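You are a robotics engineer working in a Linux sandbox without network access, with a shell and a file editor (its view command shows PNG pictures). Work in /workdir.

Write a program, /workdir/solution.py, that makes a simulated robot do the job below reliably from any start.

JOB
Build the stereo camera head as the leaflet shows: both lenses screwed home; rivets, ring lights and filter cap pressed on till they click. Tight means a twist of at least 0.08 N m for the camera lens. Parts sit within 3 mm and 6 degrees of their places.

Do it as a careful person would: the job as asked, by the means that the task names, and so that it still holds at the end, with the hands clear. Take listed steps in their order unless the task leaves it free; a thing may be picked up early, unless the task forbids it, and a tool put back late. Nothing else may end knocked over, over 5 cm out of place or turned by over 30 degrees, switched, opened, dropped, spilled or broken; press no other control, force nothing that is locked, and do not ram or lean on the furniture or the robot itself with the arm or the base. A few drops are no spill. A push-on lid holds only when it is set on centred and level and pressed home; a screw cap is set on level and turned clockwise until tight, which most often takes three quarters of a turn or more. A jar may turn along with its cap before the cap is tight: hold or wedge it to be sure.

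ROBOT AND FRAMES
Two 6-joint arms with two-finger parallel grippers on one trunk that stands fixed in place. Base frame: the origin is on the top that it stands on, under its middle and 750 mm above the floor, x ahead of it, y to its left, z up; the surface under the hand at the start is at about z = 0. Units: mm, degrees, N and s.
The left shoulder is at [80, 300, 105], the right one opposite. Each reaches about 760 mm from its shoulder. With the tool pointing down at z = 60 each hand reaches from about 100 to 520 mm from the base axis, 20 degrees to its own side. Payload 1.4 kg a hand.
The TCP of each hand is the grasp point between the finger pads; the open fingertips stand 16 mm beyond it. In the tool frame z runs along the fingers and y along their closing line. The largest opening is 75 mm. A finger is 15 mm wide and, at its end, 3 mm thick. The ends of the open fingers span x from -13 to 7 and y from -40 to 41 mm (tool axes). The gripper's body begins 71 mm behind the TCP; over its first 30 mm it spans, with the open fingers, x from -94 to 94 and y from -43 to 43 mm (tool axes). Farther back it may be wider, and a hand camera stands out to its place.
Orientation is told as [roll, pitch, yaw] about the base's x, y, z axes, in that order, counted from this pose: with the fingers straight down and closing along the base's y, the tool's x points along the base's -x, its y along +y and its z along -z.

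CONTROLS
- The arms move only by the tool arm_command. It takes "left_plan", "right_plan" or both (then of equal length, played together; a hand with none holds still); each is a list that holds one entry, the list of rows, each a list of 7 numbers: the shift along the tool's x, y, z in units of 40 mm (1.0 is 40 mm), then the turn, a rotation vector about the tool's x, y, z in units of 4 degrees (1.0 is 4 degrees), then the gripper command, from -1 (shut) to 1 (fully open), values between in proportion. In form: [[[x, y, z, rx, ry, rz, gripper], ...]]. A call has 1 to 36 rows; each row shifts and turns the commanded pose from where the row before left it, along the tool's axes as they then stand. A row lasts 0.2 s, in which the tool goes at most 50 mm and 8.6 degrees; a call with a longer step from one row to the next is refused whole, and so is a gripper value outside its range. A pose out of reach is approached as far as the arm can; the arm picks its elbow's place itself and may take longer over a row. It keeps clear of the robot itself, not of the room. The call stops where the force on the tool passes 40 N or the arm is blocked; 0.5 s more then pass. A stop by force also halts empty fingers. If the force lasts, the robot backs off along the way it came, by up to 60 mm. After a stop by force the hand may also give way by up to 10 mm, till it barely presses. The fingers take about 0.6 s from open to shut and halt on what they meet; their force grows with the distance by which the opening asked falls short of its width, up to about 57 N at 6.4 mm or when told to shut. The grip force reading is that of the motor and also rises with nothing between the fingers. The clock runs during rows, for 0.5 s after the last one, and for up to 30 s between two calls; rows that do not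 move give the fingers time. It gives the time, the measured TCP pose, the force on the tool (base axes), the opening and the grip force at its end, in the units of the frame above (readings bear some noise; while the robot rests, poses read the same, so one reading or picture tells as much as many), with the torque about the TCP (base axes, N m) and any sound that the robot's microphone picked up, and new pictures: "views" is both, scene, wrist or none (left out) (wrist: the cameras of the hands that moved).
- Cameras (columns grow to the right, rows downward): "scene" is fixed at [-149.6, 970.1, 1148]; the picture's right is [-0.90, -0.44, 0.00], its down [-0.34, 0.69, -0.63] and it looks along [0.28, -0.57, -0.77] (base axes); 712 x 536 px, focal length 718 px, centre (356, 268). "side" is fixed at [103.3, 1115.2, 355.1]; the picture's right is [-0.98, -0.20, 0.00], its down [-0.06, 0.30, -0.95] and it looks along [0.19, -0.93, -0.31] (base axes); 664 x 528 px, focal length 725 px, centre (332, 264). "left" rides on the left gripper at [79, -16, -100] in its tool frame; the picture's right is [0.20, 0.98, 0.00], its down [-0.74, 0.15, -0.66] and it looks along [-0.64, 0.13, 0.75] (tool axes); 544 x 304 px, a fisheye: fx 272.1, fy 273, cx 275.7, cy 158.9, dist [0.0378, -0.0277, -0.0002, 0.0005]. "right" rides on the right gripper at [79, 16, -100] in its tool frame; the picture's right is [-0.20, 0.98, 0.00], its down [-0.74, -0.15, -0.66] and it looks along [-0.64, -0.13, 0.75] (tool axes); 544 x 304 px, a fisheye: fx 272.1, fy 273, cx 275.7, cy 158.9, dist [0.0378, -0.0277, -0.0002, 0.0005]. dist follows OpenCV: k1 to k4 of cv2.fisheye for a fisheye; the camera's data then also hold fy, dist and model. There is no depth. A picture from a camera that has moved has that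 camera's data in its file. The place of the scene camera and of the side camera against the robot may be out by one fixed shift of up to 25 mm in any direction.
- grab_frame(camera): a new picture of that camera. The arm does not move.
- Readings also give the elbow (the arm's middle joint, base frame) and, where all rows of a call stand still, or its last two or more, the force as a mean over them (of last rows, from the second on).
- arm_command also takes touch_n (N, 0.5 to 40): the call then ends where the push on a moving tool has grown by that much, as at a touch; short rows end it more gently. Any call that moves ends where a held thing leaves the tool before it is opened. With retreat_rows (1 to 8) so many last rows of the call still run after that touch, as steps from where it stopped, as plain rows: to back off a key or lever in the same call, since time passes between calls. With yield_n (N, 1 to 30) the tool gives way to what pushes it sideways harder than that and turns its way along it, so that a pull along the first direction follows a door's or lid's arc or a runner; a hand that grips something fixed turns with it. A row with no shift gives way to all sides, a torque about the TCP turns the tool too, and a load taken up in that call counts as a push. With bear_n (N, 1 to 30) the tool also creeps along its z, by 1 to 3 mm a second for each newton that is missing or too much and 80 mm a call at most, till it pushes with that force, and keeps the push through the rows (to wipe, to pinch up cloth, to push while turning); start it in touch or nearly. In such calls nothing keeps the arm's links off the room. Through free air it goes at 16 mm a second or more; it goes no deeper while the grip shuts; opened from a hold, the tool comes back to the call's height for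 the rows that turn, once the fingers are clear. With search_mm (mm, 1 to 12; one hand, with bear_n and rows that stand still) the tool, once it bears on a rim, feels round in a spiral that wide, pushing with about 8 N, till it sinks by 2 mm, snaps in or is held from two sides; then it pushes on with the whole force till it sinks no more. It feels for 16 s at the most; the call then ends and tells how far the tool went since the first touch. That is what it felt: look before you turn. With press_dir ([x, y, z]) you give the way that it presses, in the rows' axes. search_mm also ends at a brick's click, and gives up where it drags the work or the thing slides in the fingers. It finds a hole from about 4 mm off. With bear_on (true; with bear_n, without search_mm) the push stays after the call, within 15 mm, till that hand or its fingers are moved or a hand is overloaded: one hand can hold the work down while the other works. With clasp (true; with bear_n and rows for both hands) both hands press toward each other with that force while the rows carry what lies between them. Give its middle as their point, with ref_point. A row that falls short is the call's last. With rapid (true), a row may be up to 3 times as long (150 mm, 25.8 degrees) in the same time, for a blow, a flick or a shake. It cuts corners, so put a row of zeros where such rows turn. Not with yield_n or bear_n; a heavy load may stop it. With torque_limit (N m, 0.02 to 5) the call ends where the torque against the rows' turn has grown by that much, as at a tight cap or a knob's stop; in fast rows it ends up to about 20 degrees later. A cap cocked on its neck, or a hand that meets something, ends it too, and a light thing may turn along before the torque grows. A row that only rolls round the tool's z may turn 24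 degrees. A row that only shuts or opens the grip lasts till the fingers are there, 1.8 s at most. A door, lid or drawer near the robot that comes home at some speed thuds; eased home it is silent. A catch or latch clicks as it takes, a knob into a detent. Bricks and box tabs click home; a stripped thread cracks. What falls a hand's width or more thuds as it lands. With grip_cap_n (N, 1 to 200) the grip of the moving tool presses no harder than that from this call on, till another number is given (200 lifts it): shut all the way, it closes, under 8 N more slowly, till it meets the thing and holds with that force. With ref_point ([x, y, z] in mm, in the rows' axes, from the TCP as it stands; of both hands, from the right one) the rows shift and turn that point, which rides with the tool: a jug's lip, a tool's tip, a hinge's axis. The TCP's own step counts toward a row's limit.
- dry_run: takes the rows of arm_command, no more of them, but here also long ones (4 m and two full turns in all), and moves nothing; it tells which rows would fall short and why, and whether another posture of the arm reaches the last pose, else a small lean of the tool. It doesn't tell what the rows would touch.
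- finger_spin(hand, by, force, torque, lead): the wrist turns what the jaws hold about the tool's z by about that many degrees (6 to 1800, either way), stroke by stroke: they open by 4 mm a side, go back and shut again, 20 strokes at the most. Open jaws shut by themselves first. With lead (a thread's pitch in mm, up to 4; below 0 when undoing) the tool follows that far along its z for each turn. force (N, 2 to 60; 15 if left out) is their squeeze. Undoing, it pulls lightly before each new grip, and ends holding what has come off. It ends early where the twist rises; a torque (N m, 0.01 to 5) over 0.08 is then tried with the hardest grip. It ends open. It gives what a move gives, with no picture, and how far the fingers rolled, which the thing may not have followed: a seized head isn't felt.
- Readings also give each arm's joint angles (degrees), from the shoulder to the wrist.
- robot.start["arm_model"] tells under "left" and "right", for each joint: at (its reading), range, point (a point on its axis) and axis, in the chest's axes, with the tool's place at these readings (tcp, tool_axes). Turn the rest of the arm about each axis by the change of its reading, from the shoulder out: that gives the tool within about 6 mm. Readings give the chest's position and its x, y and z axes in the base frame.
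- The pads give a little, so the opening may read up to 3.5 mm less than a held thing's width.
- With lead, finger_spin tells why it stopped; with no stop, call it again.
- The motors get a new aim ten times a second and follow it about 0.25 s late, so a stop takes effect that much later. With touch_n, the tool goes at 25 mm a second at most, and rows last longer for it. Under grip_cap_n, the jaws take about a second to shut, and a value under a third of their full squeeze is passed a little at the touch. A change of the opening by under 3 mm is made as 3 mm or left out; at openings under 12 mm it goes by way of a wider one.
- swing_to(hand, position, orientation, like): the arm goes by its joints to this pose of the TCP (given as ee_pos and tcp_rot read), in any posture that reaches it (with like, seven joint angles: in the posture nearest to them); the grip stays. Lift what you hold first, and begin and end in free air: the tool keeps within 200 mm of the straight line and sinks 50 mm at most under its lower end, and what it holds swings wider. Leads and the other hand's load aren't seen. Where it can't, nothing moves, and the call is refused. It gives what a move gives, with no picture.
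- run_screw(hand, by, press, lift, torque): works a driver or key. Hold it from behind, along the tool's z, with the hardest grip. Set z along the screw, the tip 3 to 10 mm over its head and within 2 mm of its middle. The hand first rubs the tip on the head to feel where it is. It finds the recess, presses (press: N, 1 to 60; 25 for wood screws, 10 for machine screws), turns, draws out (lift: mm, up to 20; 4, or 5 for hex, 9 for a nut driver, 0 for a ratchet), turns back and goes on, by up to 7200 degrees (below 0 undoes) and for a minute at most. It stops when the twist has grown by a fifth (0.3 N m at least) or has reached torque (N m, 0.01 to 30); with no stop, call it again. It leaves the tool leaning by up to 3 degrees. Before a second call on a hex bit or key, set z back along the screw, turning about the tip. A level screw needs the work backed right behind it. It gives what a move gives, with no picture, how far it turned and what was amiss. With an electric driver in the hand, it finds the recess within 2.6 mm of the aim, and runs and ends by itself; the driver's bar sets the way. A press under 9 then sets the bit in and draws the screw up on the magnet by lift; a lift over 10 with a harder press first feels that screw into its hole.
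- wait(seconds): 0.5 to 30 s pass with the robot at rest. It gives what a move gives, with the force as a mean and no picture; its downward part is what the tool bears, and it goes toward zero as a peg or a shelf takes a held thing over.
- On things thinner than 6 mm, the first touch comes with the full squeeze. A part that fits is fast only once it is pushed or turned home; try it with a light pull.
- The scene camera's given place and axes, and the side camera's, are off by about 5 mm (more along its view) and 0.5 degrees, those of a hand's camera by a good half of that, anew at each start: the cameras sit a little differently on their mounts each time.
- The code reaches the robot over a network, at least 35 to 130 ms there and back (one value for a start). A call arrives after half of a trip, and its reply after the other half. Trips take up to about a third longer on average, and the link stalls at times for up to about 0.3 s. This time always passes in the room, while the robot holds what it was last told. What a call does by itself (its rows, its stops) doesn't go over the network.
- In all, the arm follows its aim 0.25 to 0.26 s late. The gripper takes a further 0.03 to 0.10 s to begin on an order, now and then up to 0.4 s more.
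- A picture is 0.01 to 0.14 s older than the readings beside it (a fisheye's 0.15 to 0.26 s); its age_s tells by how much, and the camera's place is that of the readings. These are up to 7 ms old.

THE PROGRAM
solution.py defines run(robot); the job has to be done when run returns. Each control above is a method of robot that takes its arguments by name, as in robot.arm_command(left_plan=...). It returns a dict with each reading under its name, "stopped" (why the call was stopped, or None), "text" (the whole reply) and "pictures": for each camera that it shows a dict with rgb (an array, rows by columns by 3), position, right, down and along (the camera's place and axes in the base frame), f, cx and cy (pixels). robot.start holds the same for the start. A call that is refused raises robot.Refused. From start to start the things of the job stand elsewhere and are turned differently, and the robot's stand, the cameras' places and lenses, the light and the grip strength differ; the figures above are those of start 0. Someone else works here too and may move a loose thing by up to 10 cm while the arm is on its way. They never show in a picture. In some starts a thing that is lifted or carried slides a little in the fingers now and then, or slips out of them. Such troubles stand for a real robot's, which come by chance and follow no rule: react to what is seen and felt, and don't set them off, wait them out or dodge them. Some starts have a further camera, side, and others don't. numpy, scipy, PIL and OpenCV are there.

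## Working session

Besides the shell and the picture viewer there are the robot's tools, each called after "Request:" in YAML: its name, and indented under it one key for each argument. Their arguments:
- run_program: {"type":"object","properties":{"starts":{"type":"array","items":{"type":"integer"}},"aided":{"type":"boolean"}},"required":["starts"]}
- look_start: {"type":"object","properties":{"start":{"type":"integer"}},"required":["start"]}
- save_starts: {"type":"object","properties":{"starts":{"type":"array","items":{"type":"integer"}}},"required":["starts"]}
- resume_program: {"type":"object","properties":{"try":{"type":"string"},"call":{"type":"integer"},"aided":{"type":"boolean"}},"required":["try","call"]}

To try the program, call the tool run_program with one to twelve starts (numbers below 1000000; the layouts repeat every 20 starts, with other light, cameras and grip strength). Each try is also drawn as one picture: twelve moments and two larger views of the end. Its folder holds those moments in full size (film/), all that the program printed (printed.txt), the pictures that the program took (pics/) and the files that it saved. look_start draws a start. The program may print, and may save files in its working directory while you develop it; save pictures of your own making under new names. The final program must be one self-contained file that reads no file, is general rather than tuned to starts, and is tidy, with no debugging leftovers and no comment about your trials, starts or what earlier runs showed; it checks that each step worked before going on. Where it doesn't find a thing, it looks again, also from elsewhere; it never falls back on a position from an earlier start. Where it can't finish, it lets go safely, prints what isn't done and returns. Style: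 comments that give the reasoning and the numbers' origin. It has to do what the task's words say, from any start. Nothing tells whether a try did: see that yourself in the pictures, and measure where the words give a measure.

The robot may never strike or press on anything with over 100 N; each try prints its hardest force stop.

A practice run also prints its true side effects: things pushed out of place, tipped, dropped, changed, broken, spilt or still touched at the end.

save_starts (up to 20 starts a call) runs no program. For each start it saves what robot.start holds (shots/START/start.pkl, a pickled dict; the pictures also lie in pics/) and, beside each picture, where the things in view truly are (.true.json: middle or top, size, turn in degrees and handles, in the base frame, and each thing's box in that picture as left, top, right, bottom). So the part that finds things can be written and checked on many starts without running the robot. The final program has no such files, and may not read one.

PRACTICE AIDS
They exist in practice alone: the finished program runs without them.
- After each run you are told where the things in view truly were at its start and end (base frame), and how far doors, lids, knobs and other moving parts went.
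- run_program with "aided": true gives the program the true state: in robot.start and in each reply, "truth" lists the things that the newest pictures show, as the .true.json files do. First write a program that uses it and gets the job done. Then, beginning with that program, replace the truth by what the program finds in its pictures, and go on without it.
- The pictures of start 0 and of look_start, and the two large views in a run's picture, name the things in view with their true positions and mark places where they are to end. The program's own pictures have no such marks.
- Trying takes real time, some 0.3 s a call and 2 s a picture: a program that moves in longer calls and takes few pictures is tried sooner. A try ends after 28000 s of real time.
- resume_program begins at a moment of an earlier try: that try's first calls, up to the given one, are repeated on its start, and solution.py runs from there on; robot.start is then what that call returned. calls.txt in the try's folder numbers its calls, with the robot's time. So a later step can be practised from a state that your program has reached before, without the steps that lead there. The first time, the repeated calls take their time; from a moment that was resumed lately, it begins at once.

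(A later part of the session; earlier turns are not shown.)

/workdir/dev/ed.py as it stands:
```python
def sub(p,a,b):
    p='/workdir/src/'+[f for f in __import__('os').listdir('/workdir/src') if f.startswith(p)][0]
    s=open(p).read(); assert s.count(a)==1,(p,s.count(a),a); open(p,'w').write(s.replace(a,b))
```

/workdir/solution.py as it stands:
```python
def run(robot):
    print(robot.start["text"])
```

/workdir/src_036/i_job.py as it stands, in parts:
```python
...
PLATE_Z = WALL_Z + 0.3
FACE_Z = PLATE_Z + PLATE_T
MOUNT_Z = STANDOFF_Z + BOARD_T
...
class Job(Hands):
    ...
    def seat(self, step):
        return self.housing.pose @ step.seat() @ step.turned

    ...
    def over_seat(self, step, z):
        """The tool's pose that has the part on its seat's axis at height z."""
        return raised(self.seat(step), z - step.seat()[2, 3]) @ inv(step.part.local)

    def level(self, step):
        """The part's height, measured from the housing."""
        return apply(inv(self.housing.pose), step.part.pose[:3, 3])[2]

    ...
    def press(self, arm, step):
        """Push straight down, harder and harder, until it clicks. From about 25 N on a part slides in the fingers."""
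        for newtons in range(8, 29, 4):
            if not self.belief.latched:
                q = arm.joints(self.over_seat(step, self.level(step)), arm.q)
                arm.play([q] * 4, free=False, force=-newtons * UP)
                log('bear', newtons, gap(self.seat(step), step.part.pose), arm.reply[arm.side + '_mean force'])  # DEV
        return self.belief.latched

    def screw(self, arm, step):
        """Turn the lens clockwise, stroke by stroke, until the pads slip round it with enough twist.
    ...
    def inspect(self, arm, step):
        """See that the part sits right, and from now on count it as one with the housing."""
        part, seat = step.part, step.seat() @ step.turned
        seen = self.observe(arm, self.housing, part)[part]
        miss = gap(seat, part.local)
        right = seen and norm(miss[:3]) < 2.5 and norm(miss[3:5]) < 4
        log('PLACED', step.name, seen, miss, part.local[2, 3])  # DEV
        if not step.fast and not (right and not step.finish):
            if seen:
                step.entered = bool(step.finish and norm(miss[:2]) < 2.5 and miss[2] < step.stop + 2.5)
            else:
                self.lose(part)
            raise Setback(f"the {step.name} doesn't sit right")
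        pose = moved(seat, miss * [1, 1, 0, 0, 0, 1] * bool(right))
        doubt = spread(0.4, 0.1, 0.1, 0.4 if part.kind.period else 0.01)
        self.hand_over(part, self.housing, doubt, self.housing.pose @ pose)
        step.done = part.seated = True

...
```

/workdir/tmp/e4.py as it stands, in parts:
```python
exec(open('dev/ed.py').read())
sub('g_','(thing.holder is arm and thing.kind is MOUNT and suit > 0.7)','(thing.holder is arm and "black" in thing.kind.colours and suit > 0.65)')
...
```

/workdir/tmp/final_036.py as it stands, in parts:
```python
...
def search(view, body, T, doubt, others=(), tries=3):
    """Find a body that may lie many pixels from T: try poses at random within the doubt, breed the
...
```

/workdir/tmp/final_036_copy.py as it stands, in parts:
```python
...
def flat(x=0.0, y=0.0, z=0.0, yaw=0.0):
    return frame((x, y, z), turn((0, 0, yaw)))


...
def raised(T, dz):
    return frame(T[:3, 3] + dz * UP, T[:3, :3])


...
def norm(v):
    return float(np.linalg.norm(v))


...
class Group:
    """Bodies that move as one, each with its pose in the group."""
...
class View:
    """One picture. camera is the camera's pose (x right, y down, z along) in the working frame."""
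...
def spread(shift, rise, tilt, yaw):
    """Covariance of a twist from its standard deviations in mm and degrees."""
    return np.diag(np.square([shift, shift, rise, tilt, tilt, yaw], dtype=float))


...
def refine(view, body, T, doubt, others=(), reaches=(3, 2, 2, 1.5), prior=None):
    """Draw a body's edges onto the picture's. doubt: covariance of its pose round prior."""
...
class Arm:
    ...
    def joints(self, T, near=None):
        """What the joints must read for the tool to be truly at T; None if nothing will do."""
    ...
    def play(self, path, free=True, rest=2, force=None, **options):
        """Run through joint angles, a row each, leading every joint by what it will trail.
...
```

```bash
cd /workdir; cp tmp/final_036.py solution.py; grep -h -o -E "heard: .*" runs/0[23]*_start*/log.txt | sort | uniq -c | sort -rn | head -20
python - <<'E'
import glob,re
for f in sorted(glob.glob('runs/0[23]*_start*/log.txt')):
    if int(f[5:8])<24: continue
    L=[l.rstrip() for l in open(f)]
    for i,l in enumerate(L):
        if 'heard' in l and re.search('snap|pop|click',l):
            nxt=L[i+1] if i+1<len(L) else ''
            if ' bear ' not in nxt or 'pop' in l:
                ctx=[x for x in L[max(i-30,0):i] if re.search(' (bear|sunk|dipped|hop|hover|PLACED|gripped|seen|stroke) ',x)][-1:]
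                print(f[5:-8],l[:80],'| prev:',ctx[0][:60] if ctx else '')
E
```

```text
    481 heard: snap
     21 heard: pop
      1 heard: thud|stopped in row 20 (left hand): the held thing left the tool; the commanded pose is now the measured one
      1 heard: snap|stops so far: 1, the hardest at 40 N
024_start32  380   626   !! arm_command  heard: pop | prev:  379   625 bear 16 [-1.7   0.04 -1.2  -0.08  0.28  0.04] [-0
024_start32  381   628   !! arm_command  heard: snap | prev:  379   625 bear 16 [-1.7   0.04 -1.2  -0.08  0.28  0.04] [-0
024_start36  366   592   !! arm_command  heard: pop | prev:  365   590 bear 16 [-0.26 -0.15 -1.54 -0.16  0.01  0.24] [-0
024_start36  367   593   !! arm_command  heard: snap | prev:  365   590 bear 16 [-0.26 -0.15 -1.54 -0.16  0.01  0.24] [-0
024_start39  389   620   !! arm_command  heard: snap | prev:  387   617 bear 28 [-0.24  0.69 -3.43  0.04 -0.08  0.03] [-1
024_start39  407   645   !! arm_command  heard: pop | prev:  406   643 bear 28 [-0.43  0.4  -0.29  0.13 -0.06 -0.01] [-2
024_start39  408   646   !! arm_command  heard: snap | prev:  406   643 bear 28 [-0.43  0.4  -0.29  0.13 -0.06 -0.01] [-2
024_start39  427   674   !! arm_command  heard: pop | prev:  426   672 bear 28 [-0.62 -0.02 -0.53 -0.03  0.08 -0.01] [-2
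024_start39  428   676   !! arm_command  heard: snap | prev:  426   672 bear 28 [-0.62 -0.02 -0.53 -0.03  0.08 -0.01] [-2
024_start39  440   690   !! arm_command  heard: pop | prev:  439   688 gripped 13.40 56.90
024_start49  519   840   !! arm_command  heard: pop | prev:  518   838 bear 24 [ 0.94 -0.52 -1.01 -0.2  -0.29  0.01] [-0
024_start49  539   867   !! arm_command  heard: snap | prev:  537   864 bear 28 [-0.6  -1.82 -3.25 -0.31 -0.06  0.  ] [-0
025_start44  483   801   !! arm_command  heard: pop | prev:  482   799 bear 16 [-0.09 -0.29 -2.35 -0.55  0.29  0.11] [-1
029_start48  430   676   !! arm_command  heard: pop | prev:  429   674 bear 16 [ 0.53  0.09 -1.18 -0.03  0.13 -0.06] [-1
029_start48  431   678   !! arm_command  heard: snap | prev:  429   674 bear 16 [ 0.53  0.09 -1.18 -0.03  0.13 -0.06] [-1
029_start53  443   706   !! arm_command  heard: pop | prev:  442   705 bear 16 [-0.11  0.08 -2.19  0.07  0.08  0.2 ] [-1
029_start53  444   708   !! arm_command  heard: snap | prev:  442   705 bear 16 [-0.11  0.08 -2.19  0.07  0.08  0.2 ] [-1
029_start56  432   685   !! arm_command  heard: pop | prev:  431   683 bear 12 [ 0.32 -0.45 -1.32 -0.07 -0.14 -0.09] [0.
029_start56  433   686   !! arm_command  heard: snap | prev:  431   683 bear 12 [ 0.32 -0.45 -1.32 -0.07 -0.14 -0.09] [0.
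029_start56  463   732   !! arm_command  heard: pop | prev:  462   731 bear 16 [ 0.11 -0.28 -1.12 -0.08  0.    0.01] [-1
029_start56  464   734   !! arm_command  heard: snap | prev:  462   731 bear 16 [ 0.11 -0.28 -1.12 -0.08  0.    0.01] [-1
029_start56  671  1153   !! arm_command  heard: pop | prev:  670  1151 bear 20 [ 0.8  -0.33 -1.28 -0.19 -0.21  0.06] [-3
029_start56  672  1154   !! arm_command  heard: snap | prev:  670  1151 bear 20 [ 0.8  -0.33 -1.28 -0.19 -0.21  0.06] [-3
031_start101  420   670   !! arm_command  head pan, tilt: [16.8, 59.8]|heard: pop | prev:  419   668 bear 16 [-0.35 -0.88 -1.68 -0.35  0.08 -0.13] [-1
031_start101  421   671   !! arm_command  head pan, tilt: [16.8, 59.8]|heard: snap | prev:  419   668 bear 16 [-0.35 -0.88 -1.68 -0.35  0.08 -0.13] [-1
031_start86  324   499   !! arm_command  heard: pop | prev:  323   497 bear 12 [ 1.07 -0.72 -0.87 -0.27 -0.24  0.09] [-0
031_start86  325   500   !! arm_command  heard: snap | prev:  323   497 bear 12 [ 1.07 -0.72 -0.87 -0.27 -0.24  0.09] [-0
031_start86  360   555   !! arm_command  heard: pop | prev:  359   553 bear 16 [-0.22  0.01 -1.08 -0.16  0.01  0.05] [-1
031_start86  361   556   !! arm_command  heard: snap | prev:  359   553 bear 16 [-0.22  0.01 -1.08 -0.16  0.01  0.05] [-1
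036_start109  361   577   !! arm_command  heard: pop | prev:  360   575 bear 16 [ 0.59 -0.53 -1.25 -0.07 -0.01  0.18] [-0
036_start109  362   578   !! arm_command  heard: snap | prev:  360   575 bear 16 [ 0.59 -0.53 -1.25 -0.07 -0.01  0.18] [-0
036_start109  442   710   !! arm_command  heard: pop | prev:  441   709 bear 12 [ 0.4  -0.68 -0.97 -0.35 -0.   -0.17] [-1
036_start109  443   712   !! arm_command  heard: snap | prev:  441   709 bear 12 [ 0.4  -0.68 -0.97 -0.35 -0.   -0.17] [-1
036_start110  411   657   !! arm_command  heard: pop | prev:  410   656 bear 16 [ 2.47 -1.43 -1.17 -0.26 -0.58 -0.04] [0.
036_start110  412   658   !! arm_command  heard: snap | prev:  410   656 bear 16 [ 2.47 -1.43 -1.17 -0.26 -0.58 -0.04] [0.
```

```bash
cd /workdir; cat src/g_*; cut -c1-60 runs/037_start108/calls.txt | sed -n '425,470p' | awk '{printf "%s:%s:%s  ",$1,$2,substr($4,1,3)}'
```

```text
# ---------------------------------------------------------------------------------------------
# Finding the things, and keeping track of them.
# ---------------------------------------------------------------------------------------------

KIT = [(HOUSING, 1), (PLATE, 1), (BOARD, 2), (PROJECTOR, 1), (MOUNT, 2), (RING, 2), (CAP, 1),
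       (RIVET, 4), (LENS, 2)]     # large things come first: they show up the arm's errors best
POOR, FAIR, GOOD = 0.43, 0.57, 0.6      # shares of edges: a right fit has 0.5 to 0.9, a wrong one mostly under 0.4
# Lookouts: how far from the arm's base, and at which bearings toward the other arm.
ARCS = [(240, (72, 45, 15, -15, -45, -68)), (150, (-78, -42, -5, 32, 70)), (330, (-60, -35, -10, 20, 45, 68))]


class Ground:
    """A map of what is dark on the table: the trays, and whatever else is there."""

    def __init__(self):
        self.cells = np.stack(np.meshgrid(np.arange(40, 420, 5.0), np.arange(-620, 620, 5.0), [4.0]), -1)[:, :, 0]
        self.votes = np.zeros(self.cells.shape[:2], np.float32)

    def note(self, view, others):
        points = self.cells.reshape(-1, 3)
        shown = view.shows(points, others) & (np.linalg.norm(points - view.camera[:3, 3], axis=1) < 400)
        dark = view.colour(["slate", "black"])[view.at(view.project(points))]
        self.votes += (shown * (2 * dark - 1)).reshape(self.votes.shape)

    def blocked(self):
        """The dark cells, without specks."""
        return self.cells[cv2.morphologyEx(np.uint8(self.votes > 0), cv2.MORPH_OPEN, np.ones((3, 3), np.uint8)) > 0]


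class Bench:
    """The two arms and the things on the table."""

    def __init__(self, robot):
        self.belief, self.ground = Belief(), Ground()
        self.arms = [Arm(robot, side, self.belief) for side in ("left", "right")]
        self.things = [Thing(kind) for kind, count in KIT for _ in range(count)]
        for thing in self.things:
            self.belief.reset(thing, np.eye(6))
        self.housing, self.plate = self.all(HOUSING)[0], self.all(PLATE)[0]
        self.feet = np.array([(0, 0, 0)] + [(*arm.base, 0) for arm in self.arms])   # of the pole and the arms

    def all(self, kind):
        return [thing for thing in self.things if thing.kind is kind]

    def arm_for(self, thing):
        return min(self.arms, key=lambda arm: norm(arm.base - thing.pose[:2, 3]))

    def near(self, point, radius):
        return [t for t in self.things if t.known and norm(t.pose[:2, 3] - point[:2]) < radius + norm(t.kind.half)]

    def contents(self, thing):
        """The parts that are seated in a thing, the largest first."""
        return sorted((t for t in self.things if t.seated and t.holder is thing), key=lambda t: -t.kind.size)

    def shape(self, thing):
        """The housing is looked for together with its parts."""
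        parts = [(t.body, t.local) for t in self.contents(thing)]
        return Group([(thing.body, np.eye(4))] + parts) if parts else thing.body

    def face(self, thing):
        """Whose colours a thing shows from above, and at what height: the face plate covers the housing."""
        return (PLATE, WALL_Z) if thing is self.housing and self.plate.seated else (thing.kind, 0.0)

    def around(self, thing, but=()):
        """What may hide a thing, as bodies with their poses."""
        return [(t.body, t.pose) for t in self.near(thing.pose[:3, 3], norm(thing.kind.half) + 40)
                if t is not thing and t not in but and (t.holder is not self.housing or self.housing.known)]

    def hand_over(self, thing, holder, doubt, pose=None):
        """From now on the thing rides with this tool or housing, or (None) lies in the room."""
        pose = thing.pose if pose is None else pose
        axes = both(holder.pose[:3, :3].T) if holder else np.eye(6)
        thing.local, thing.holder = inv(holder.pose) @ pose if holder else pose, holder
        self.belief.reset(thing, axes @ doubt @ axes.T)

    def lose(self, thing):
        log('LOST', thing.kind.name, thing.pose[:3, 3])  # DEV
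        thing.local, thing.holder, thing.known, thing.sure = thing.pose, None, False, False
        thing.last_seen, thing.failed = thing.local, []

    def colouring(self, view, thing, T, others):
        """What tint() makes of a thing at T. Where a thing is expected, gloss may stand for its colour."""
        kind, z = self.face(thing)
        return [measure[0] for measure in tint(view, kind, raised(T, z)[None], others, ["grey"] * thing.known)]

    def good(self, view, thing, fit, others):
        """Whether to believe a fit. More is asked of a new find than of a thing that was expected."""
        suit, apart, _ = self.colouring(view, thing, fit.pose, others)
        log(f'    {thing.kind.name} share {fit.share:.2f} n {fit.count} tint {suit:.2f} {apart:.2f}', gap(thing.pose, fit.pose))  # DEV
        if thing.known:
            return fit.share > POOR and fit.count >= 8 and suit > 0.2
        return fit.share > FAIR and fit.count >= 12 + thing.kind.size / 4 and suit * apart > 0.58 * thing.kind.match

    def turn_right(self, view, thing, fit, others):
        """A round barrel fits fairly well at any heading, so a middling fit is tried at other headings too."""
        if thing.kind in (MOUNT, PROJECTOR) and not thing.holder and 0.3 < fit.share < 0.7:
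            best = max((search(view, thing.body, fit.pose @ flat(yaw=yaw), spread(1.5, 0.5, 0.5, 12), others, 2)
                        for yaw in range(30, thing.kind.period, 30)), key=lambda f: f.share)
            if best.share > fit.share + 0.12 and best.count > 25:
                log('    TURNED', fit.share, best.share, gap(fit.pose, best.pose))  # DEV
                thing.local = thing.local @ flat(yaw=yaw_of(best.pose) - yaw_of(fit.pose))
                self.belief.loosen(thing, spread(1, 0, 0, 10))
                return best
        return fit

    def sight(self, arm, view, thing):
        """Fit a known thing and learn from it. False if it isn't there, None if the view can't tell."""
        view.camera = arm.camera
        T, doubt, body = thing.pose, self.belief.doubt(arm, thing), self.shape(thing)
        if norm(T[:3, 3] - arm.camera[:3, 3]) > 260 + 1.5 * thing.kind.size:
            return None
        others = self.around(thing, self.contents(thing))
        points = view.outline(body, T, others)[0]
        if len(points) < max(8, 0.3 * thing.kind.size):
            return None
        slopes = pixel_slopes(view, T, points[::5, 1])
        blur = math.sqrt(np.einsum("nki,ij,nkj->", slopes, doubt, slopes) / len(slopes))
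        fit = refine(view, body, T, 2 * doubt, others) if blur < 2.5 else Fit(T)
        if fit.share < GOOD:
            fit = max(fit, search(view, body, T, 2 * doubt, others), key=lambda f: f.share)
        stray = np.zeros((6, 6))
        # It may have been nudged, or have slid and swung between the pads. The housing's thin
        # walls fit quite well one wall's thickness off, so there a better fit is always sought.
        if fit.share < GOOD or thing is self.housing:
            wide = (np.diag(np.square([12, 0.5, 7, 1.5, 10, 1.5])) if thing.holder is arm
                    else spread(4, 0.1, 0.1, 3) if thing is self.housing else spread(5, 2, 2, 5))
            axes = both(thing.holder.pose[:3, :3]) if thing.holder else np.eye(6)
            other = search(view, body, T, 2 * doubt + axes @ wide @ axes.T, others)
            margin = 0.04 if thing is self.housing else 0.1
            if (other.share > max(fit.share + margin, POOR + 0.07) and other.count > 0.6 * len(points)
                    and (thing is self.housing or other.share > GOOD
                         or self.colouring(view, thing, other.pose, others)[1] > 0.25)):
                log('    stray', fit.share, gap(fit.pose, other.pose))  # DEV
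                fit, stray = other, wide
        # The two arms' readings disagree by up to 45 mm, so one may see the housing that far from where the other did.
        if fit.share < GOOD and thing is self.housing and thing.seen_by is not arm:
            other = max((search(view, body, flat(x, y) @ T, doubt + spread(10, 0.1, 0.1, 3), others, 2)
                         for x in (-35, 0, 35) for y in (-35, 0, 35)), key=lambda f: f.share * (f.count > 100))
            log('    afar', fit.share, other.share, other.count, gap(T, other.pose))  # DEV
            if other.share > max(fit.share + 0.05, FAIR) and other.count > 100:
                fit, stray = other, spread(35, 0.1, 0.1, 3)
        fit = self.turn_right(view, thing, fit, others)
        if not self.good(view, thing, fit, others):
            suit, _, shown = self.colouring(view, thing, T, others)
            # A black part in the fingers shows few edges against a dark ground.
            dim = thing.holder is arm and "black" in thing.kind.colours and suit > 0.65
            return None if shown < 0.5 or dim else False
        thing.sure |= fit.share > FAIR and not stray.any()
        self.belief.loosen(thing, stray)
        self.take_in(arm, view, thing, fit)
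        return True

    def take_in(self, arm, view, thing, fit):
        """Learn from a fit. That of the housing with its parts only serves to start from: each
        has its own play, so each is fitted anew."""
        if not self.contents(thing):
            return self.belief.learn(arm, thing, fit)
        anchor = inv(view.camera) @ fit.pose
        for member in [thing] + self.contents(thing):
            view.camera = arm.camera
            shift = view.camera @ anchor @ inv(thing.pose)
            others = [(t.body, shift @ t.pose if thing in (t, t.holder) else t.pose)
                      for t in self.near(member.pose[:3, 3], norm(member.kind.half) + 40) if t is not member]
            own = refine(view, member.body, shift @ member.pose, spread(0.8, 0.5, 0.3, 0.5), others, (2.5, 2, 1.5))
            if own.share > POOR and own.count >= 8:
                self.belief.learn(arm, member, own)
            log(f'      . {member.kind.name} share {own.share:.2f} n {own.count}', member.local[:3, 3], yaw_of(member.local))  # DEV

    def discover(self, arm, view, missing):
        """Look for these things, which are all of one kind, in the whole picture."""
        kind = missing[0].kind
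        # One that was handled may have dropped, even onto the housing. Flat things may
        # lie on others; the rest stand on the table, in a tray or in a socket.
        dropped = kind is not HOUSING and any(thing.home is not None for thing in missing)
        rise, tilt = (9, 7) if dropped else {PLATE: (8, 4), BOARD: (6, 4), HOUSING: (0.3, 0.1)}.get(kind, (0.6, 0.4))
        face, above = self.face(missing[0])
        for z in [kind.rest, WALL_Z - 8] if dropped else [kind.rest]:
            view.camera = scanned = arm.camera
            for guess in scan(view, face, arm.pose[:3, 3], 260, z + above):
                # Each find corrects the camera's pose, so keep to the ray on which this one showed.
                view.camera = arm.camera
                sight = arm.camera[:3, :3] @ apply(inv(scanned), guess[:3, 3] - above * UP)
                guess = frame(arm.camera[:3, 3] + sight * (z - arm.camera[2, 3]) / sight[2], guess[:3, :3])
                if not missing or self.taken(kind, guess):
                    continue
                thing = missing[0]
                if kind is HOUSING and thing.last_seen is not None:     # its parts tell its ends apart
                    guess = guess @ flat(yaw=180 * round(wrap(yaw_of(thing.last_seen) - yaw_of(guess)) / 180))
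                self.hand_over(thing, None, spread(100, rise, tilt, 12 if kind.period else 0.01), guess)
                # The colours have told its direction from the camera, but not its distance.
                told = np.pad(np.eye(3) - np.outer(sight, sight) / (sight @ sight), (0, 3)) / (2 + kind.size / 12) ** 2
                doubt = np.linalg.inv(np.linalg.inv(self.belief.doubt(arm, thing)) + told)
                body, others = self.shape(thing), self.around(thing)
                fit = search(view, body, guess, doubt, others)
                if 0.3 < fit.share < GOOD:
                    fit = max(fit, search(view, body, fit.pose, doubt / 3, others), key=lambda f: f.share)
                fit = self.turn_right(view, thing, fit, others)
                if self.good(view, thing, fit, others) and not self.taken(kind, fit.pose):
                    self.belief.learn(arm, thing, fit)
                    thing.known, thing.sure = True, kind.size > 100
                    missing.remove(thing)
                    log('FOUND', kind.name, thing.pose[:3, 3], yaw_of(thing.pose), tilt_of(thing.pose))  # DEV

    def taken(self, kind, T):
        """Whether another of its kind is there already, or the robot's feet and clamps, which are black too."""
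        return (any(t.known and norm(t.pose[:2, 3] - T[:2, 3]) < 0.7 * kind.size for t in self.all(kind))
                or np.linalg.norm(self.feet[:, :2] - T[:2, 3], axis=1).min() < 90 or T[0, 3] < 50)

    def observe(self, arm, *things, seek=()):
        """Take a picture, fit these things, and look for those to seek that are missing.
        Tells for each thing what sight() made of it."""
        view, seen = arm.look(), dict.fromkeys(things)
        for thing in seen:
            if thing.known and not thing.seated and (thing.holder is not self.housing or self.housing.known):
                seen[thing] = self.sight(arm, view, thing)
            if seen[thing] is False and thing.holder is None and thing in seek:
                self.lose(thing)
        for kind, _ in KIT:
            missing = [thing for thing in seek if thing.kind is kind and not thing.known]
            if missing:
                self.discover(arm, view, missing)
        if self.housing.known and not arm.held:
            view.camera = arm.camera
            self.ground.note(view, [(t.body, t.pose) for t in self.things if t.known and t.kind.size > 100])
        snap(self, arm, view, [t for t in self.things if t.known] if seek else things)  # DEV
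        return seen

    def lookout(self, arm, radius, bearing, twist=0):
        """A pose from which the hand camera shows the table from about 70 mm inside this radius to 100 mm outside."""
        x, y = arm.base + radius * turn((0, 0, bearing))[:2, 0]
        T = tool_down((x, y, np.interp(radius, (240, 330), (135, 120))), bearing + twist)
        return flat(x=-arm.overhang(T)) @ T

    def lookouts(self, arm, arcs=ARCS, twist=0):
        return [self.lookout(arm, radius, -np.sign(arm.base[1]) * bearing, twist)
                for radius, bearings in arcs for bearing in bearings]

    def facing(self, arm, point, twist=0):
        """The lookout that has a point of the table between the open fingers."""
        radius, bearing = norm(point - arm.base), arm.bearing(flat(*point))
        return self.lookout(arm, np.clip(radius, 150, 370), np.clip(bearing, -80, 80), twist)

    def survey(self, arm, poses, seek, enough=lambda: False):
        """Look for things from one pose after another, until enough() holds."""
        for T in poses:
            if enough():
                break
            self.clear_way(arm)
            arm.opening = arm.opening if arm.held else WIDEST
            try:
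                arm.travel(T)
            except Setback as why:  # DEV
                log('lookout', T[:3, 3], why)  # DEV
                continue  # DEV
            except Setback:     # the robot's own body may rule a pose out
                continue
            self.observe(arm, *self.things, seek=seek)

    def confirm(self, thing):
        """The leaflet shows the parts too, but a drawing doesn't look right from a second place."""
        if thing.known and not thing.sure:
            arm = self.arm_for(thing)
            poses = [self.facing(arm, thing.pose[:2, 3], twist) for twist in (-20, 25)]
            self.survey(arm, poses, [], lambda: thing.sure)
            thing.known = thing.sure
            log('CONFIRM', thing.kind.name, thing.sure)  # DEV
        return thing.sure

    def find(self, thing):
        """Make sure where a thing is. If it is missing, look first round where it was last, then all over
        the table, and also with the fingers, which hide much, turned aside."""
        if self.confirm(thing):
            return
        others = [t for t in self.all(thing.kind) if t is not thing]
        places = [thing.last_seen] + [t.pose if t.home is None else t.home for t in others if t.known]
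        hint = next((T[:2, 3] for T in places if T is not None), np.array([300.0, 0]))
        poses = [(arm, T) for arm in self.arms for T in self.lookouts(arm) + self.lookouts(arm, twist=50)]
        arm = min(self.arms, key=lambda a: (not a.held, norm(a.base - hint)))   # one that brings a part looks itself
        # Changing arms takes long, so each has its turn near the hint, and then farther off.
        poses.sort(key=lambda p: (norm(p[1][:2, 3] - hint) > 160, p[0] is not arm, norm(p[1][:2, 3] - hint)))
        for arm, T in [(arm, self.facing(arm, hint))] + poses:
            self.survey(arm, [T], [thing] + others)
            if self.confirm(thing):
                return
        raise Setback(f"no {thing.kind.name} to be found")

    def clear_way(self, arm):
        """The arms keep each other off by some 250 mm, so the idle one waits out at its side."""
        for other in self.arms:
            if other is not arm:
                other.park()
425:673.6:arm  426:673.8:gra  427:676.0:arm  428:677.4:arm  429:680.0:arm  430:682.6:arm  431:685.2:arm  432:685.3:gra  433:686.8:arm  434:687.5:swi  435:690.2:arm  436:692.8:arm  437:695.4:arm  438:695.5:gra  439:697.7:arm  440:699.1:arm  441:701.7:arm  442:704.3:arm  443:706.9:arm  444:707.0:gra  445:710.0:arm  446:712.6:arm  447:712.7:gra  448:714.8:arm  449:716.6:arm  450:718.0:arm  451:718.1:gra  452:720.3:arm  453:722.1:arm  454:723.9:arm  455:725.5:arm  456:727.1:arm  457:728.7:arm  458:728.9:gra  459:733.4:arm  460:734.1:swi  461:734.2:gra  462:735.7:arm  463:735.8:gra  464:738.5:arm  465:741.1:arm  466:741.2:gra  467:742.7:arm  468:744.5:arm  469:744.6:gra  470:750.3:arm  
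```

```bash
cd /workdir; grep -n -A22 "    def fit" src_024/i_job.py | tail -14; grep -n -B8 "PLACED rivet" runs/024_start39/log.txt | grep -E "rivet|heard" | cut -c1-170 | tail -16; cat src/c_* | sed -n '1,330p'
```

```text
347-        if not step.fast:
348-            if arm.held is not part:
349-                self.pick(arm, part, self.best_grasp(arm, part))
350-                arm.sound = None
351-                if not step.entered:
352-                    self.lift(arm, 30)
353-                    log('in hand', inv(part.local)[:3, 3], tilt_of(part.pose))  # DEV
354-            if not step.entered:
355-                self.bring(arm, step)
356-                checkpoint(self, 'over')  # DEV
357-                self.insert(arm, step)
358-                step.entered, step.wound = True, 0
359-            try:    # a part that hangs askew is taken anew for this
360-                step.fast = bool(step.finish and not self.askew(arm) and step.finish(arm, step))
740: 410   648 PLACED rivet True [-1.13 -0.02  1.63 -0.08 -0.52  0.  ] 31.43
791- 430   677       . rivet share 0.00 n 0 [90.16 32.57 29.78] 30.00
792- 430   677     rivet share 0.75 n 33 tint 0.93 0.92 [-0.31 -1.08 -1.25  1.08 -0.4  -0.02]
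793: 430   677 PLACED rivet True [-1.05 -0.02  1.65 -0.03 -0.51  0.01] 31.45
841- 446   698       . rivet share 0.00 n 0 [90.15 32.57 29.77] 30.00
842- 446   698     rivet share 0.77 n 33 tint 0.95 0.92 [ 0.   -0.53 -0.81  0.63 -0.16  0.  ]
843: 446   698 PLACED rivet True [-0.56 -0.12 -0.19  0.02 -0.26  0.  ] 29.61
934- 487   763       . rivet share 0.84 n 34 [-91.02 -32.67  29.78] -45.00
935- 487   763       . rivet share 0.00 n 0 [90.15 32.58 29.77] 30.00
936- 487   763     rivet share 0.80 n 33 tint 0.83 0.83 [ 0.49 -0.44 -0.34  0.09 -0.43 -0.07]
937: 487   763 PLACED rivet True [-0.17 -0.29  0.   -0.1  -0.11  0.  ] 29.80
1028- 524   821       . rivet share 0.88 n 34 [-91.31 -32.64  29.73] -45.00
1029- 524   821       . rivet share 0.00 n 0 [90.15 32.58 29.77] 30.00
1030- 524   821       . rivet share 0.00 n 0 [ 90.43 -32.79  29.8 ] -90.00
1031- 524   821     rivet share 0.80 n 33 tint 0.96 0.94 [-0.16 -0.65 -0.52  0.42 -0.15  0.02]
1032: 524   821 PLACED rivet True [-0.6  -0.01 -0.15  0.01 -0.2   0.  ] 29.65


# ---------------------------------------------------------------------------------------------
# Pictures, and the fit of a body's edges to them.
# ---------------------------------------------------------------------------------------------

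GRAIN = 1.6             # a step of fewer grey levels per pixel than this may be the picture's grain
WAYS = 8                # directions of edges that the search tells apart
BLURS = (6, 3, 1.5)     # pixels by which an edge may be missed in the search's three rounds
# Colours are told against the white table's, which takes out light and colour cast: the
# logarithms of lightness, red over green and blue over green, and how far each strays.
COLOURS = {
    "slate": ((-1.0, -0.14, 0.16), (0.7, 0.11, 0.12)),
    "green": ((-1.15, -0.7, -0.35), (0.8, 0.42, 0.3)),
    "black": ((-2.35, -0.03, 0.05), (1.05, 0.16, 0.22)),
    "brass": ((-1.2, 0.2, -0.9), (0.9, 0.22, 0.58)),
    "pale": ((-0.1, -0.045, 0.05), (0.5, 0.045, 0.045)),
    "grey": ((-0.7, -0.05, 0.07), (0.7, 0.12, 0.15)),
    "glass": ((-1.45, -0.3, 0.5), (0.8, 0.25, 0.24)),
    "orange": ((-1.05, 0.6, -0.7), (1.05, 0.3, 0.5)),
    "purple": ((-1.2, 0.4, 0.95), (0.8, 0.35, 0.5)),
}


def step_size(slope):
    """Size of a change of colour. Hue counts double: shade and gloss hardly alter it."""
    grey = slope.mean(-1, keepdims=True)
    return np.sqrt(grey[..., 0] ** 2 + 4 * ((slope - grey) ** 2).mean(-1))


class View:
    """One picture. camera is the camera's pose (x right, y down, z along) in the working frame."""

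    def __init__(self, picture, camera=None):
        self.rgb = picture["rgb"].astype(np.float32)
        self.height, self.width = self.rgb.shape[:2]
        self.f = np.array([picture["f"], picture.get("fy", picture["f"])])
        self.c = np.array([picture["cx"], picture["cy"]])
        self.dist = picture.get("dist")
        if camera is None:
            axes = np.c_[picture["right"], picture["down"], picture["along"]]
            camera = frame(picture["position"], Rotation.from_matrix(axes).as_matrix())
        self.camera = camera
        self.blind = np.pad(np.zeros((self.height - 8, self.width - 8), bool), 4, constant_values=True)
        self.maps, self.colours = None, {}
        some = self.rgb[20:250:4, 30:-30:4].reshape(-1, 3)
        low, high = np.percentile(some.mean(1), [75, 95])   # the table, without gloss or shade
        self.white = some[(some.mean(1) >= low) & (some.mean(1) <= high)].mean(0)

    def pixels(self, p):
        """Where points given in the camera's frame show."""
        if self.dist is None:
            return p[..., :2] / np.maximum(p[..., 2:], 1e-3) * self.f + self.c
        r = np.hypot(p[..., 0], p[..., 1]) + 1e-9
        a = np.minimum(np.arctan2(r, p[..., 2]), 1.45)
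        k, s = self.dist, a * a
        bent = a * (1 + s * (k[0] + s * (k[1] + s * (k[2] + s * k[3]))))
        return p[..., :2] * (bent / r)[..., None] * self.f + self.c

    def project(self, points):
        return self.pixels(apply(inv(self.camera), points))

    def at(self, uv):
        """Rows and columns of the nearest pixels."""
        at = (uv + 0.5).astype(int)
        return at[..., 1].clip(0, self.height - 1), at[..., 0].clip(0, self.width - 1)

    def sample(self, uv):
        rows = uv.reshape(-1, uv.shape[-2], 2).astype(np.float32)
        colours = cv2.remap(self.rgb, rows, None, cv2.INTER_LINEAR, borderMode=cv2.BORDER_REPLICATE)
        return colours.reshape(*uv.shape[:-1], 3)

    def shows(self, points, others=()):
        """Which points lie in the picture and behind none of the other bodies (each with its pose)."""
        shown = ~self.blind[self.at(self.project(points))]
        for body, T in others:
            shown[shown] = ~hidden(body.prisms, apply(inv(T), self.camera[:3, 3]), apply(inv(T), points[shown]))
        return shown

    def outline(self, body, T, others=()):
        """The pieces of a body at pose T that this picture shows: points, tangents and weights."""
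        points, tangents, weights = body.seen_from(apply(inv(T), self.camera[:3, 3]))
        keep = self.shows(apply(T, points[:, ::SUB - 1].reshape(-1, 3)), others).reshape(-1, 2).all(1)
        return points[keep], tangents[keep], weights[keep]

    def mask(self, hulls, to_camera):
        """Go blind to where these hulls show."""
        cover = np.zeros(self.blind.shape, np.uint8)
        for hull in hulls:
            # Straight edges bend in a fisheye, so the points between the corners are drawn too.
            share = np.linspace(0, 1, 7)
            chain = [np.concatenate([a + s * (b - a) for a, b in hull.rails]).reshape(-1, 3) for s in share]
            for near, far in zip(chain, chain[1:]):
                uv = self.pixels(apply(to_camera, np.r_[near, far]))
                cv2.fillConvexPoly(cover, cv2.convexHull(uv.round().astype(np.int32)), 1)
        self.blind |= cover > 0

    def colour(self, names):
        """How well each pixel matches any of these colours, 0 to 1."""
        if not self.colours:
            r, g, b = np.log((cv2.GaussianBlur(self.rgb, (0, 0), 1.2) + 6) / (self.white + 6)).transpose(2, 0, 1)
            tone = np.stack([(r + g + b) / 3, r - g, b - g], -1)
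            for name, (middle, stray) in COLOURS.items():
                self.colours[name] = (1 / (1 + (((tone - middle) / stray) ** 2).sum(-1) ** 3)).astype(np.float32)
        return np.max([self.colours[name] for name in names], axis=0)

    def traces(self, T, points, tangents):
        """Pixels and unit normals of edge points of a body at pose T."""
        to_camera = inv(self.camera) @ T
        uv = self.pixels(apply(to_camera, points))
        along = self.pixels(apply(to_camera, points + 0.1 * tangents)) - uv
        along /= np.linalg.norm(along, axis=-1, keepdims=True) + 1e-9
        return uv, along[..., ::-1] * [-1, 1]

    def steps(self, uv, normals, reach):
        """How sharply the colour changes across each piece, at offsets of half a pixel out to reach."""
        offsets = np.arange(-reach - 1.5, reach + 1.6, 0.5)
        profile = self.sample(uv[:, :, None] + normals[:, :, None] * offsets[:, None]).mean(1)
        slope = (profile[:, 4:] + profile[:, 3:-1] - profile[:, 1:-3] - profile[:, :-4]) / 3
        return offsets[2:-2], step_size(slope)

    def edge_maps(self):
        """For each blur and direction: how clearly an edge runs that way near each pixel, 0 to 1."""
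        if self.maps is None:
            smooth = cv2.GaussianBlur(self.rgb, (0, 0), 0.9)
            dx, dy = (cv2.Sobel(smooth, cv2.CV_32F, k, 1 - k, scale=1 / 8) for k in (1, 0))
            xx, yy = step_size(dx) ** 2, step_size(dy) ** 2
            xy = (step_size(dx + dy) ** 2 - xx - yy) / 2
            size = np.sqrt(xx + yy)
            clear = np.maximum(size - 1.0, 0) / (size + 3.0)
            sharp = []
            for a in np.arange(WAYS) * np.pi / WAYS:
                c, s = math.cos(a), math.sin(a)
                sharp.append(clear * ((c * c * xx + 2 * c * s * xy + s * s * yy) / (xx + yy + 1e-6)) ** 3)
            self.maps = []
            for blur in BLURS:
                reach = np.ones((2 * int(blur / 2) + 1,) * 2, np.uint8)
                self.maps.append(np.array([cv2.GaussianBlur(cv2.dilate(m, reach), (0, 0), blur / 3) for m in sharp]))
        return self.maps


def nearest_steps(view, uv, normals, reach):
    """For each piece the offset in pixels of the likeliest edge, and its strength (0 for none)."""
    offsets, step = view.steps(uv, normals, reach)
    middle = step[:, 1:-1]
    peak = (middle >= step[:, :-2]) & (middle > step[:, 2:]) & (middle > GRAIN)
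    merit = np.where(peak, np.sqrt(middle) * np.exp(-0.5 * (offsets[1:-1] / (0.7 * reach)) ** 2), 0)
    k, rows = merit.argmax(1) + 1, np.arange(len(uv))
    a, b, c = step[rows, k - 1], step[rows, k], step[rows, k + 1]
    offset = offsets[k] + 0.25 * (a - c) / np.minimum(a - 2 * b + c, -1e-6)
    found = merit.max(1) > 0
    return np.where(found, offset, 0), np.where(found, b, 0)


class Fit:
    """A body's pose as a picture shows it. share: how much of the edges looked for was found.
    information and pull are the picture's own evidence: the curvature and slope of its cost."""

    def __init__(self, pose, share=0.0, count=0, information=np.zeros((6, 6)), pull=np.zeros(6)):
        self.pose, self.share, self.count, self.information, self.pull = pose, share, count, information, pull


def spread(shift, rise, tilt, yaw):
    """Covariance of a twist from its standard deviations in mm and degrees."""
    return np.diag(np.square([shift, shift, rise, tilt, tilt, yaw], dtype=float))


def pixel_slopes(view, T, points):
    """How the pixels of a body's points go with a twist of the body."""
    uv = view.project(apply(T, points))
    return np.stack([(view.project(apply(moved(T, 0.01 * e), points)) - uv) / 0.01 for e in np.eye(6)], -1)


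def refine(view, body, T, doubt, others=(), reaches=(3, 2, 2, 1.5), prior=None):
    """Draw a body's edges onto the picture's. doubt: covariance of its pose round prior."""
    prior = T if prior is None else prior
    stiffness = np.linalg.inv(doubt)
    for turn_no, reach in enumerate(reaches):
        if turn_no % 2 == 0:
            points, tangents, weights = view.outline(body, T, others)
            if len(points) < 6:
                return Fit(T)
            shifts = pixel_slopes(view, T, points.mean(1))
        uv, normals = view.traces(T, points, tangents)
        slopes = np.einsum("nk,nkj->nj", normals.mean(1), shifts)
        offset, strength = nearest_steps(view, uv, normals, reach)
        # A clear edge is placed to 0.5 px, counting what its neighbours share; a faint one worse.
        trust = weights * strength ** 2 / (strength ** 2 + 4.0 ** 2) / 0.5 ** 2
        pull, twist = gap(T, prior), np.zeros(6)
        for width in (1.0, 0.6, 0.4, 0.4):
            w = trust / (1 + ((offset - slopes @ twist) / (width * reach)) ** 2) ** 2
            information = slopes.T @ (slopes * w[:, None])
            twist = np.linalg.solve(information + stiffness, slopes.T @ (w * offset) + stiffness @ pull)
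        T = moved(T, twist)
    agree = strength / (strength + 1.0) * np.exp(-0.5 * ((offset - slopes @ twist) / 0.7) ** 2)
    return Fit(T, float(agree @ weights / weights.sum()), len(points), information, stiffness @ gap(prior, T))


def search(view, body, T, doubt, others=(), tries=3):
    """Find a body that may lie many pixels from T: try poses at random within the doubt, breed the
    best against ever sharper edge maps, and refine the few that differ."""
    points, tangents, weights = view.outline(body, T, others)
    if len(points) < 8:
        return Fit(T)
    random = np.random.default_rng(0)
    some = random.permutation(np.flatnonzero(weights >= 0.5 * weights.max()))[:160]
    uv, normals = (a[:, 1] for a in view.traces(T, points[some], tangents[some]))
    shifts = pixel_slopes(view, T, points[some, 1])
    slopes = np.einsum("nk,nkj->nj", normals, shifts)
    metric, stiffness = slopes.T @ slopes / len(some), np.linalg.inv(doubt)
    way = np.round(np.arctan2(normals[:, 1], normals[:, 0]) * WAYS / np.pi).astype(int) % WAYS
    twists = random.multivariate_normal(np.zeros(6), 1.3 * doubt, 3000)
    for level, (blur, keep) in enumerate(zip(BLURS, (40, 24, 24))):
        rows, columns = view.at(uv + np.tensordot(twists, shifts, (1, 2)))
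        merit = view.edge_maps()[level][way, rows, columns]
        merit = merit.mean(1) - 0.002 * ((twists @ stiffness) * twists).sum(1)
        best = []
        for twist in twists[np.argsort(-merit)[:600]]:
            # Near copies of a better pose would crowd out the other candidates.
            if len(best) < keep and all((twist - b) @ metric @ (twist - b) > (0.7 * blur) ** 2 for b in best):
                best.append(twist)
        step = np.linalg.inv(stiffness + metric / (0.45 * blur) ** 2)
        twists = (np.array(best)[:, None] + random.multivariate_normal(np.zeros(6), step, 60)).reshape(-1, 6)
    fits = [refine(view, body, moved(T, twist), doubt, others, prior=T) for twist in best[:tries]]
    return max(fits, key=lambda f: f.share * min(1, f.count / (0.6 * len(points)))
               - 0.002 * gap(T, f.pose) @ stiffness @ gap(T, f.pose))


def tint(view, kind, poses, others=(), gloss=()):
    """Three measures, 0 to 1, for a thing at each pose: how well the colours on it suit, how well
    its own colour sets it off from the ground, and the share of its top that the picture shows."""
    def colours(points, names):
        at = np.einsum("pij,nj->pni", poses[:, :3, :3], points) + poses[:, None, :3, 3]
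        shown = view.shows(at.reshape(-1, 3), others).reshape(at.shape[:2])
        return view.colour(names)[view.at(view.project(at))], shown

    def mean(values, shown, guess):
        return ((values * shown).sum(1) + guess) / (shown.sum(1) + 1)

    on, shown = colours(kind.spots, [*kind.colours, *gloss])
    # Its side hides the ground on one side of it or the air beside its top on the other.
    low, low_shown = colours(np.c_[kind.margin, np.zeros(len(kind.margin))], kind.colours[:1])
    high, high_shown = colours(np.c_[kind.margin, np.full(len(kind.margin), kind.height)], kind.colours[:1])
    key = np.minimum(mean(*colours(kind.spots, kind.colours[:1]), 0) / 0.3, 1)
    return mean(on, shown, 0.3), key * (1 - mean(np.minimum(low, high), low_shown & high_shown, 0.5)), shown.mean(1)


def scan(view, kind, centre, radius, z):
    """Poses of an upright thing at this height within radius of the centre whose colours suit, best first."""
    steps = np.arange(-radius, radius + 1, kind.size / 8)
    places = np.array([(centre[0] + x, centre[1] + y, z) for x in steps for y in steps if math.hypot(x, y) <= radius])
    # Only places that are near enough to be made out, and have the thing's colour nearby, are tried.
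    near = cv2.dilate(view.colour(kind.colours[:1]) * ~view.blind, np.ones((kind.size // 2 + 1,) * 2, np.uint8))
    tops = places + kind.spots[:, 2].mean() * UP
    uv = view.project(tops)
    likely = (near[view.at(uv)] > 0.5) & (np.abs(uv - view.c) < view.c + kind.size / 4).all(1)
    places = places[likely & (np.linalg.norm(tops - view.camera[:3, 3], axis=1) < 260 + 1.5 * kind.size)]
    if not len(places):
        return []
    merits, poses = [], []
    for yaw in range(0, kind.period or 1, 15):
        batch = np.tile(flat(yaw=yaw), (len(places), 1, 1))
        batch[:, :3, 3] = places
        suit, apart, shown = tint(view, kind, batch)
        merits.append(suit / kind.match * apart * np.minimum(shown / 0.5, 1))
        poses.append(batch)
    merits, poses = np.concatenate(merits), np.concatenate(poses)
    best = []
    while merits.max() > 0.48 and len(best) < 6:
        best.append(poses[merits.argmax()])
        merits = merits * (np.linalg.norm(poses[:, :2, 3] - best[-1][:2, 3], axis=1) > min(0.8 * kind.size, 60))
    return best
```

```bash
cd /workdir; sed -n '360,368p' src_024/i_job.py
python - <<'E'
exec(open('dev/ed.py').read())
sub('i_','''        """Push straight down, harder and harder, until it clicks. From about 25 N on a part slides in the fingers."""
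        for newtons in range(8, 29, 4):
            if not self.belief.latched:
                q = arm.joints(self.over_seat(step, self.level(step)), arm.q)
                arm.play([q] * 4, free=False, force=-newtons * UP)
                log('bear', newtons, gap(self.seat(step), step.part.pose), arm.reply[arm.side + '_mean force'])  # DEV
        return self.belief.latched
''','''        """Push straight down, harder and harder, until it clicks. From about 25 N on a part slides in the fingers."""
        self.belief.latched = False     # what was heard on the way in came from other parts
        for newtons in range(8, 29, 4):
            if not self.belief.latched:
                q = arm.joints(self.over_seat(step, self.level(step)), arm.q)
                arm.play([q] * 4, free=False, force=-newtons * UP)
                log('bear', newtons, gap(self.seat(step), step.part.pose), arm.reply[arm.side + '_mean force'])  # DEV
        return self.belief.latched
''')
sub('i_','''        log('PLACED', step.name, seen, miss, part.local[2, 3])  # DEV
''','''        log('PLACED', step.name, seen, miss, part.local[2, 3])  # DEV
        # A sound doesn't tell whose catch it was, but a part that its catch hasn't taken stands 2 mm proud.
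        if step.finish == self.press and seen and norm(miss[:2]) < 2.5:
            step.fast = abs(miss[2]) < 1
''')
E
git diff --no-index --stat src_036 src
cat > tmp/t108.py <<'E'
import sys,json,glob,types
src=''.join(open(f).read() for f in sorted(glob.glob('/workdir/src/*.py')))
log=lambda *a:None
exec(src)
from PIL import Image
np.set_printoptions(precision=2,suppress=True)
def load(p):
    j=json.load(open(p+'.json')); j['rgb']=np.array(Image.open(p+'.png').convert('RGB')); v=View(j); v.blind[RACK_ROW:]=True; return v
for name,corner_xy in (('546',(115,-73)),('507',None)):
    fs=glob.glob(f'/workdir/runs/037_start108/pics/{name}_right.json')
    if not fs: print('no',name); continue
    v=load(fs[0][:-5])
    parts=[(PLATE.body,flat(0,0,PLATE_Z))]+[(MOUNT.body,flat(x,0,MOUNT_Z)) for x in (LENS_X,-LENS_X)]+[(PROJECTOR.body,flat(0,0,FLOOR_Z))]
    G=Group([(HOUSING.body,np.eye(4))]+parts)
    T=flat(210,-56,0,-150)
    f=max((search(v,G,flat(x,y,z)@T,spread(8,6,2,3)) for x in(-20,0,20) for y in(-20,0,20) for z in (-8,0,8)),key=lambda f:f.share*(f.count>100))
    print(name,'housing',f.share,f.count,gap(T,f.pose))
    H=refine(v,G,f.pose,spread(1,1,1,1)).pose
    for c in CORNERS:
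        S=H@flat(*c,FACE_Z-SHANK)
        others=[(b,H@P) for b,P in parts]+[(HOUSING.body,H)]
        for short in (0,2):
            d=spread(0.6,0.4,0.5,0.01)+spread(0.1,0.1,0.05,0.05)
            r=refine(v,RIVET.stowed,raised(S,short),2*d,others)
            if r.share<GOOD: r=max(r,search(v,RIVET.stowed,raised(S,short),2*d,others),key=lambda f:f.share)
            print('  ',c,S[:2,3],'prior',short,round(r.share,2),r.count,gap(S,r.pose))
E
python tmp/t108.py
```

```text
                step.fast = bool(step.finish and not self.askew(arm) and step.finish(arm, step))
            finally:    # what may be fast is never lifted again
                short = 0 if step.fast or not step.finish else step.stop
                self.let_go(arm, self.housing, raised(self.seat(step), short))
                step.fast &= arm.sound != "pop"
        self.inspect(arm, step)

    def regain_housing(self):
        self.find(self.housing)
546 housing 0.5425960019267375 526 [12.06 -7.74 -2.15 -1.12  0.31  1.75]
   (90.6, 32.5) [ 162.32 -138.44] prior 0 0.89 34 [ 0.28  0.18 -0.02 -0.31  0.25  0.  ]
   (90.6, 32.5) [ 162.32 -138.44] prior 2 0.86 34 [-0.35  0.17  1.53 -0.26 -0.05 -0.  ]
   (-90.6, -32.5) [282.23  12.11] prior 0 0.01 23 [ 0.01  0.01  0.01 -0.    0.   -0.  ]
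   (-90.6, -32.5) [282.23  12.11] prior 2 0.02 20 [-0.03 -0.02  1.97  0.01 -0.01  0.  ]
   (90.6, -32.5) [128.12 -83.17] prior 0 0.83 34 [-0.23  1.15  0.17  0.05 -0.26  0.  ]
   (90.6, -32.5) [128.12 -83.17] prior 2 0.83 33 [-0.55  0.59  1.75  0.34 -0.55  0.  ]
   (-90.6, 32.5) [316.42 -43.16] prior 0 0.87 25 [-0.4  -0.   -0.43 -0.07  0.04  0.  ]
   (-90.6, 32.5) [316.42 -43.16] prior 2 0.8 34 [-1.15 -0.36  0.74  0.1  -0.49 -0.  ]
507 housing 0.645658783686026 157 [  3.56 -15.34   1.4   -0.84   2.06   1.65]
   (90.6, 32.5) [ 154.62 -146.09] prior 0 0.0 0 [0. 0. 0. 0. 0. 0.]
   (90.6, 32.5) [ 154.62 -146.09] prior 2 0.0 0 [0. 0. 2. 0. 0. 0.]
   (-90.6, -32.5) [274.62   4.29] prior 0 0.88 33 [ 0.34  0.45 -0.22 -0.15 -0.23  0.  ]
   (-90.6, -32.5) [274.62   4.29] prior 2 0.83 33 [ 0.07 -0.31  1.45  0.15 -0.27 -0.  ]
   (90.6, -32.5) [120.51 -90.76] prior 0 0.0 0 [0. 0. 0. 0. 0. 0.]
   (90.6, -32.5) [120.51 -90.76] prior 2 0.0 0 [0. 0. 2. 0. 0. 0.]
   (-90.6, 32.5) [308.73 -51.04] prior 0 0.82 33 [ 0.82  0.5   0.01  0.16 -0.25 -0.  ]
   (-90.6, 32.5) [308.73 -51.04] prior 2 0.79 33 [ 0.14  0.16  1.65  0.27 -0.35 -0.  ]bash: git: command not found
```

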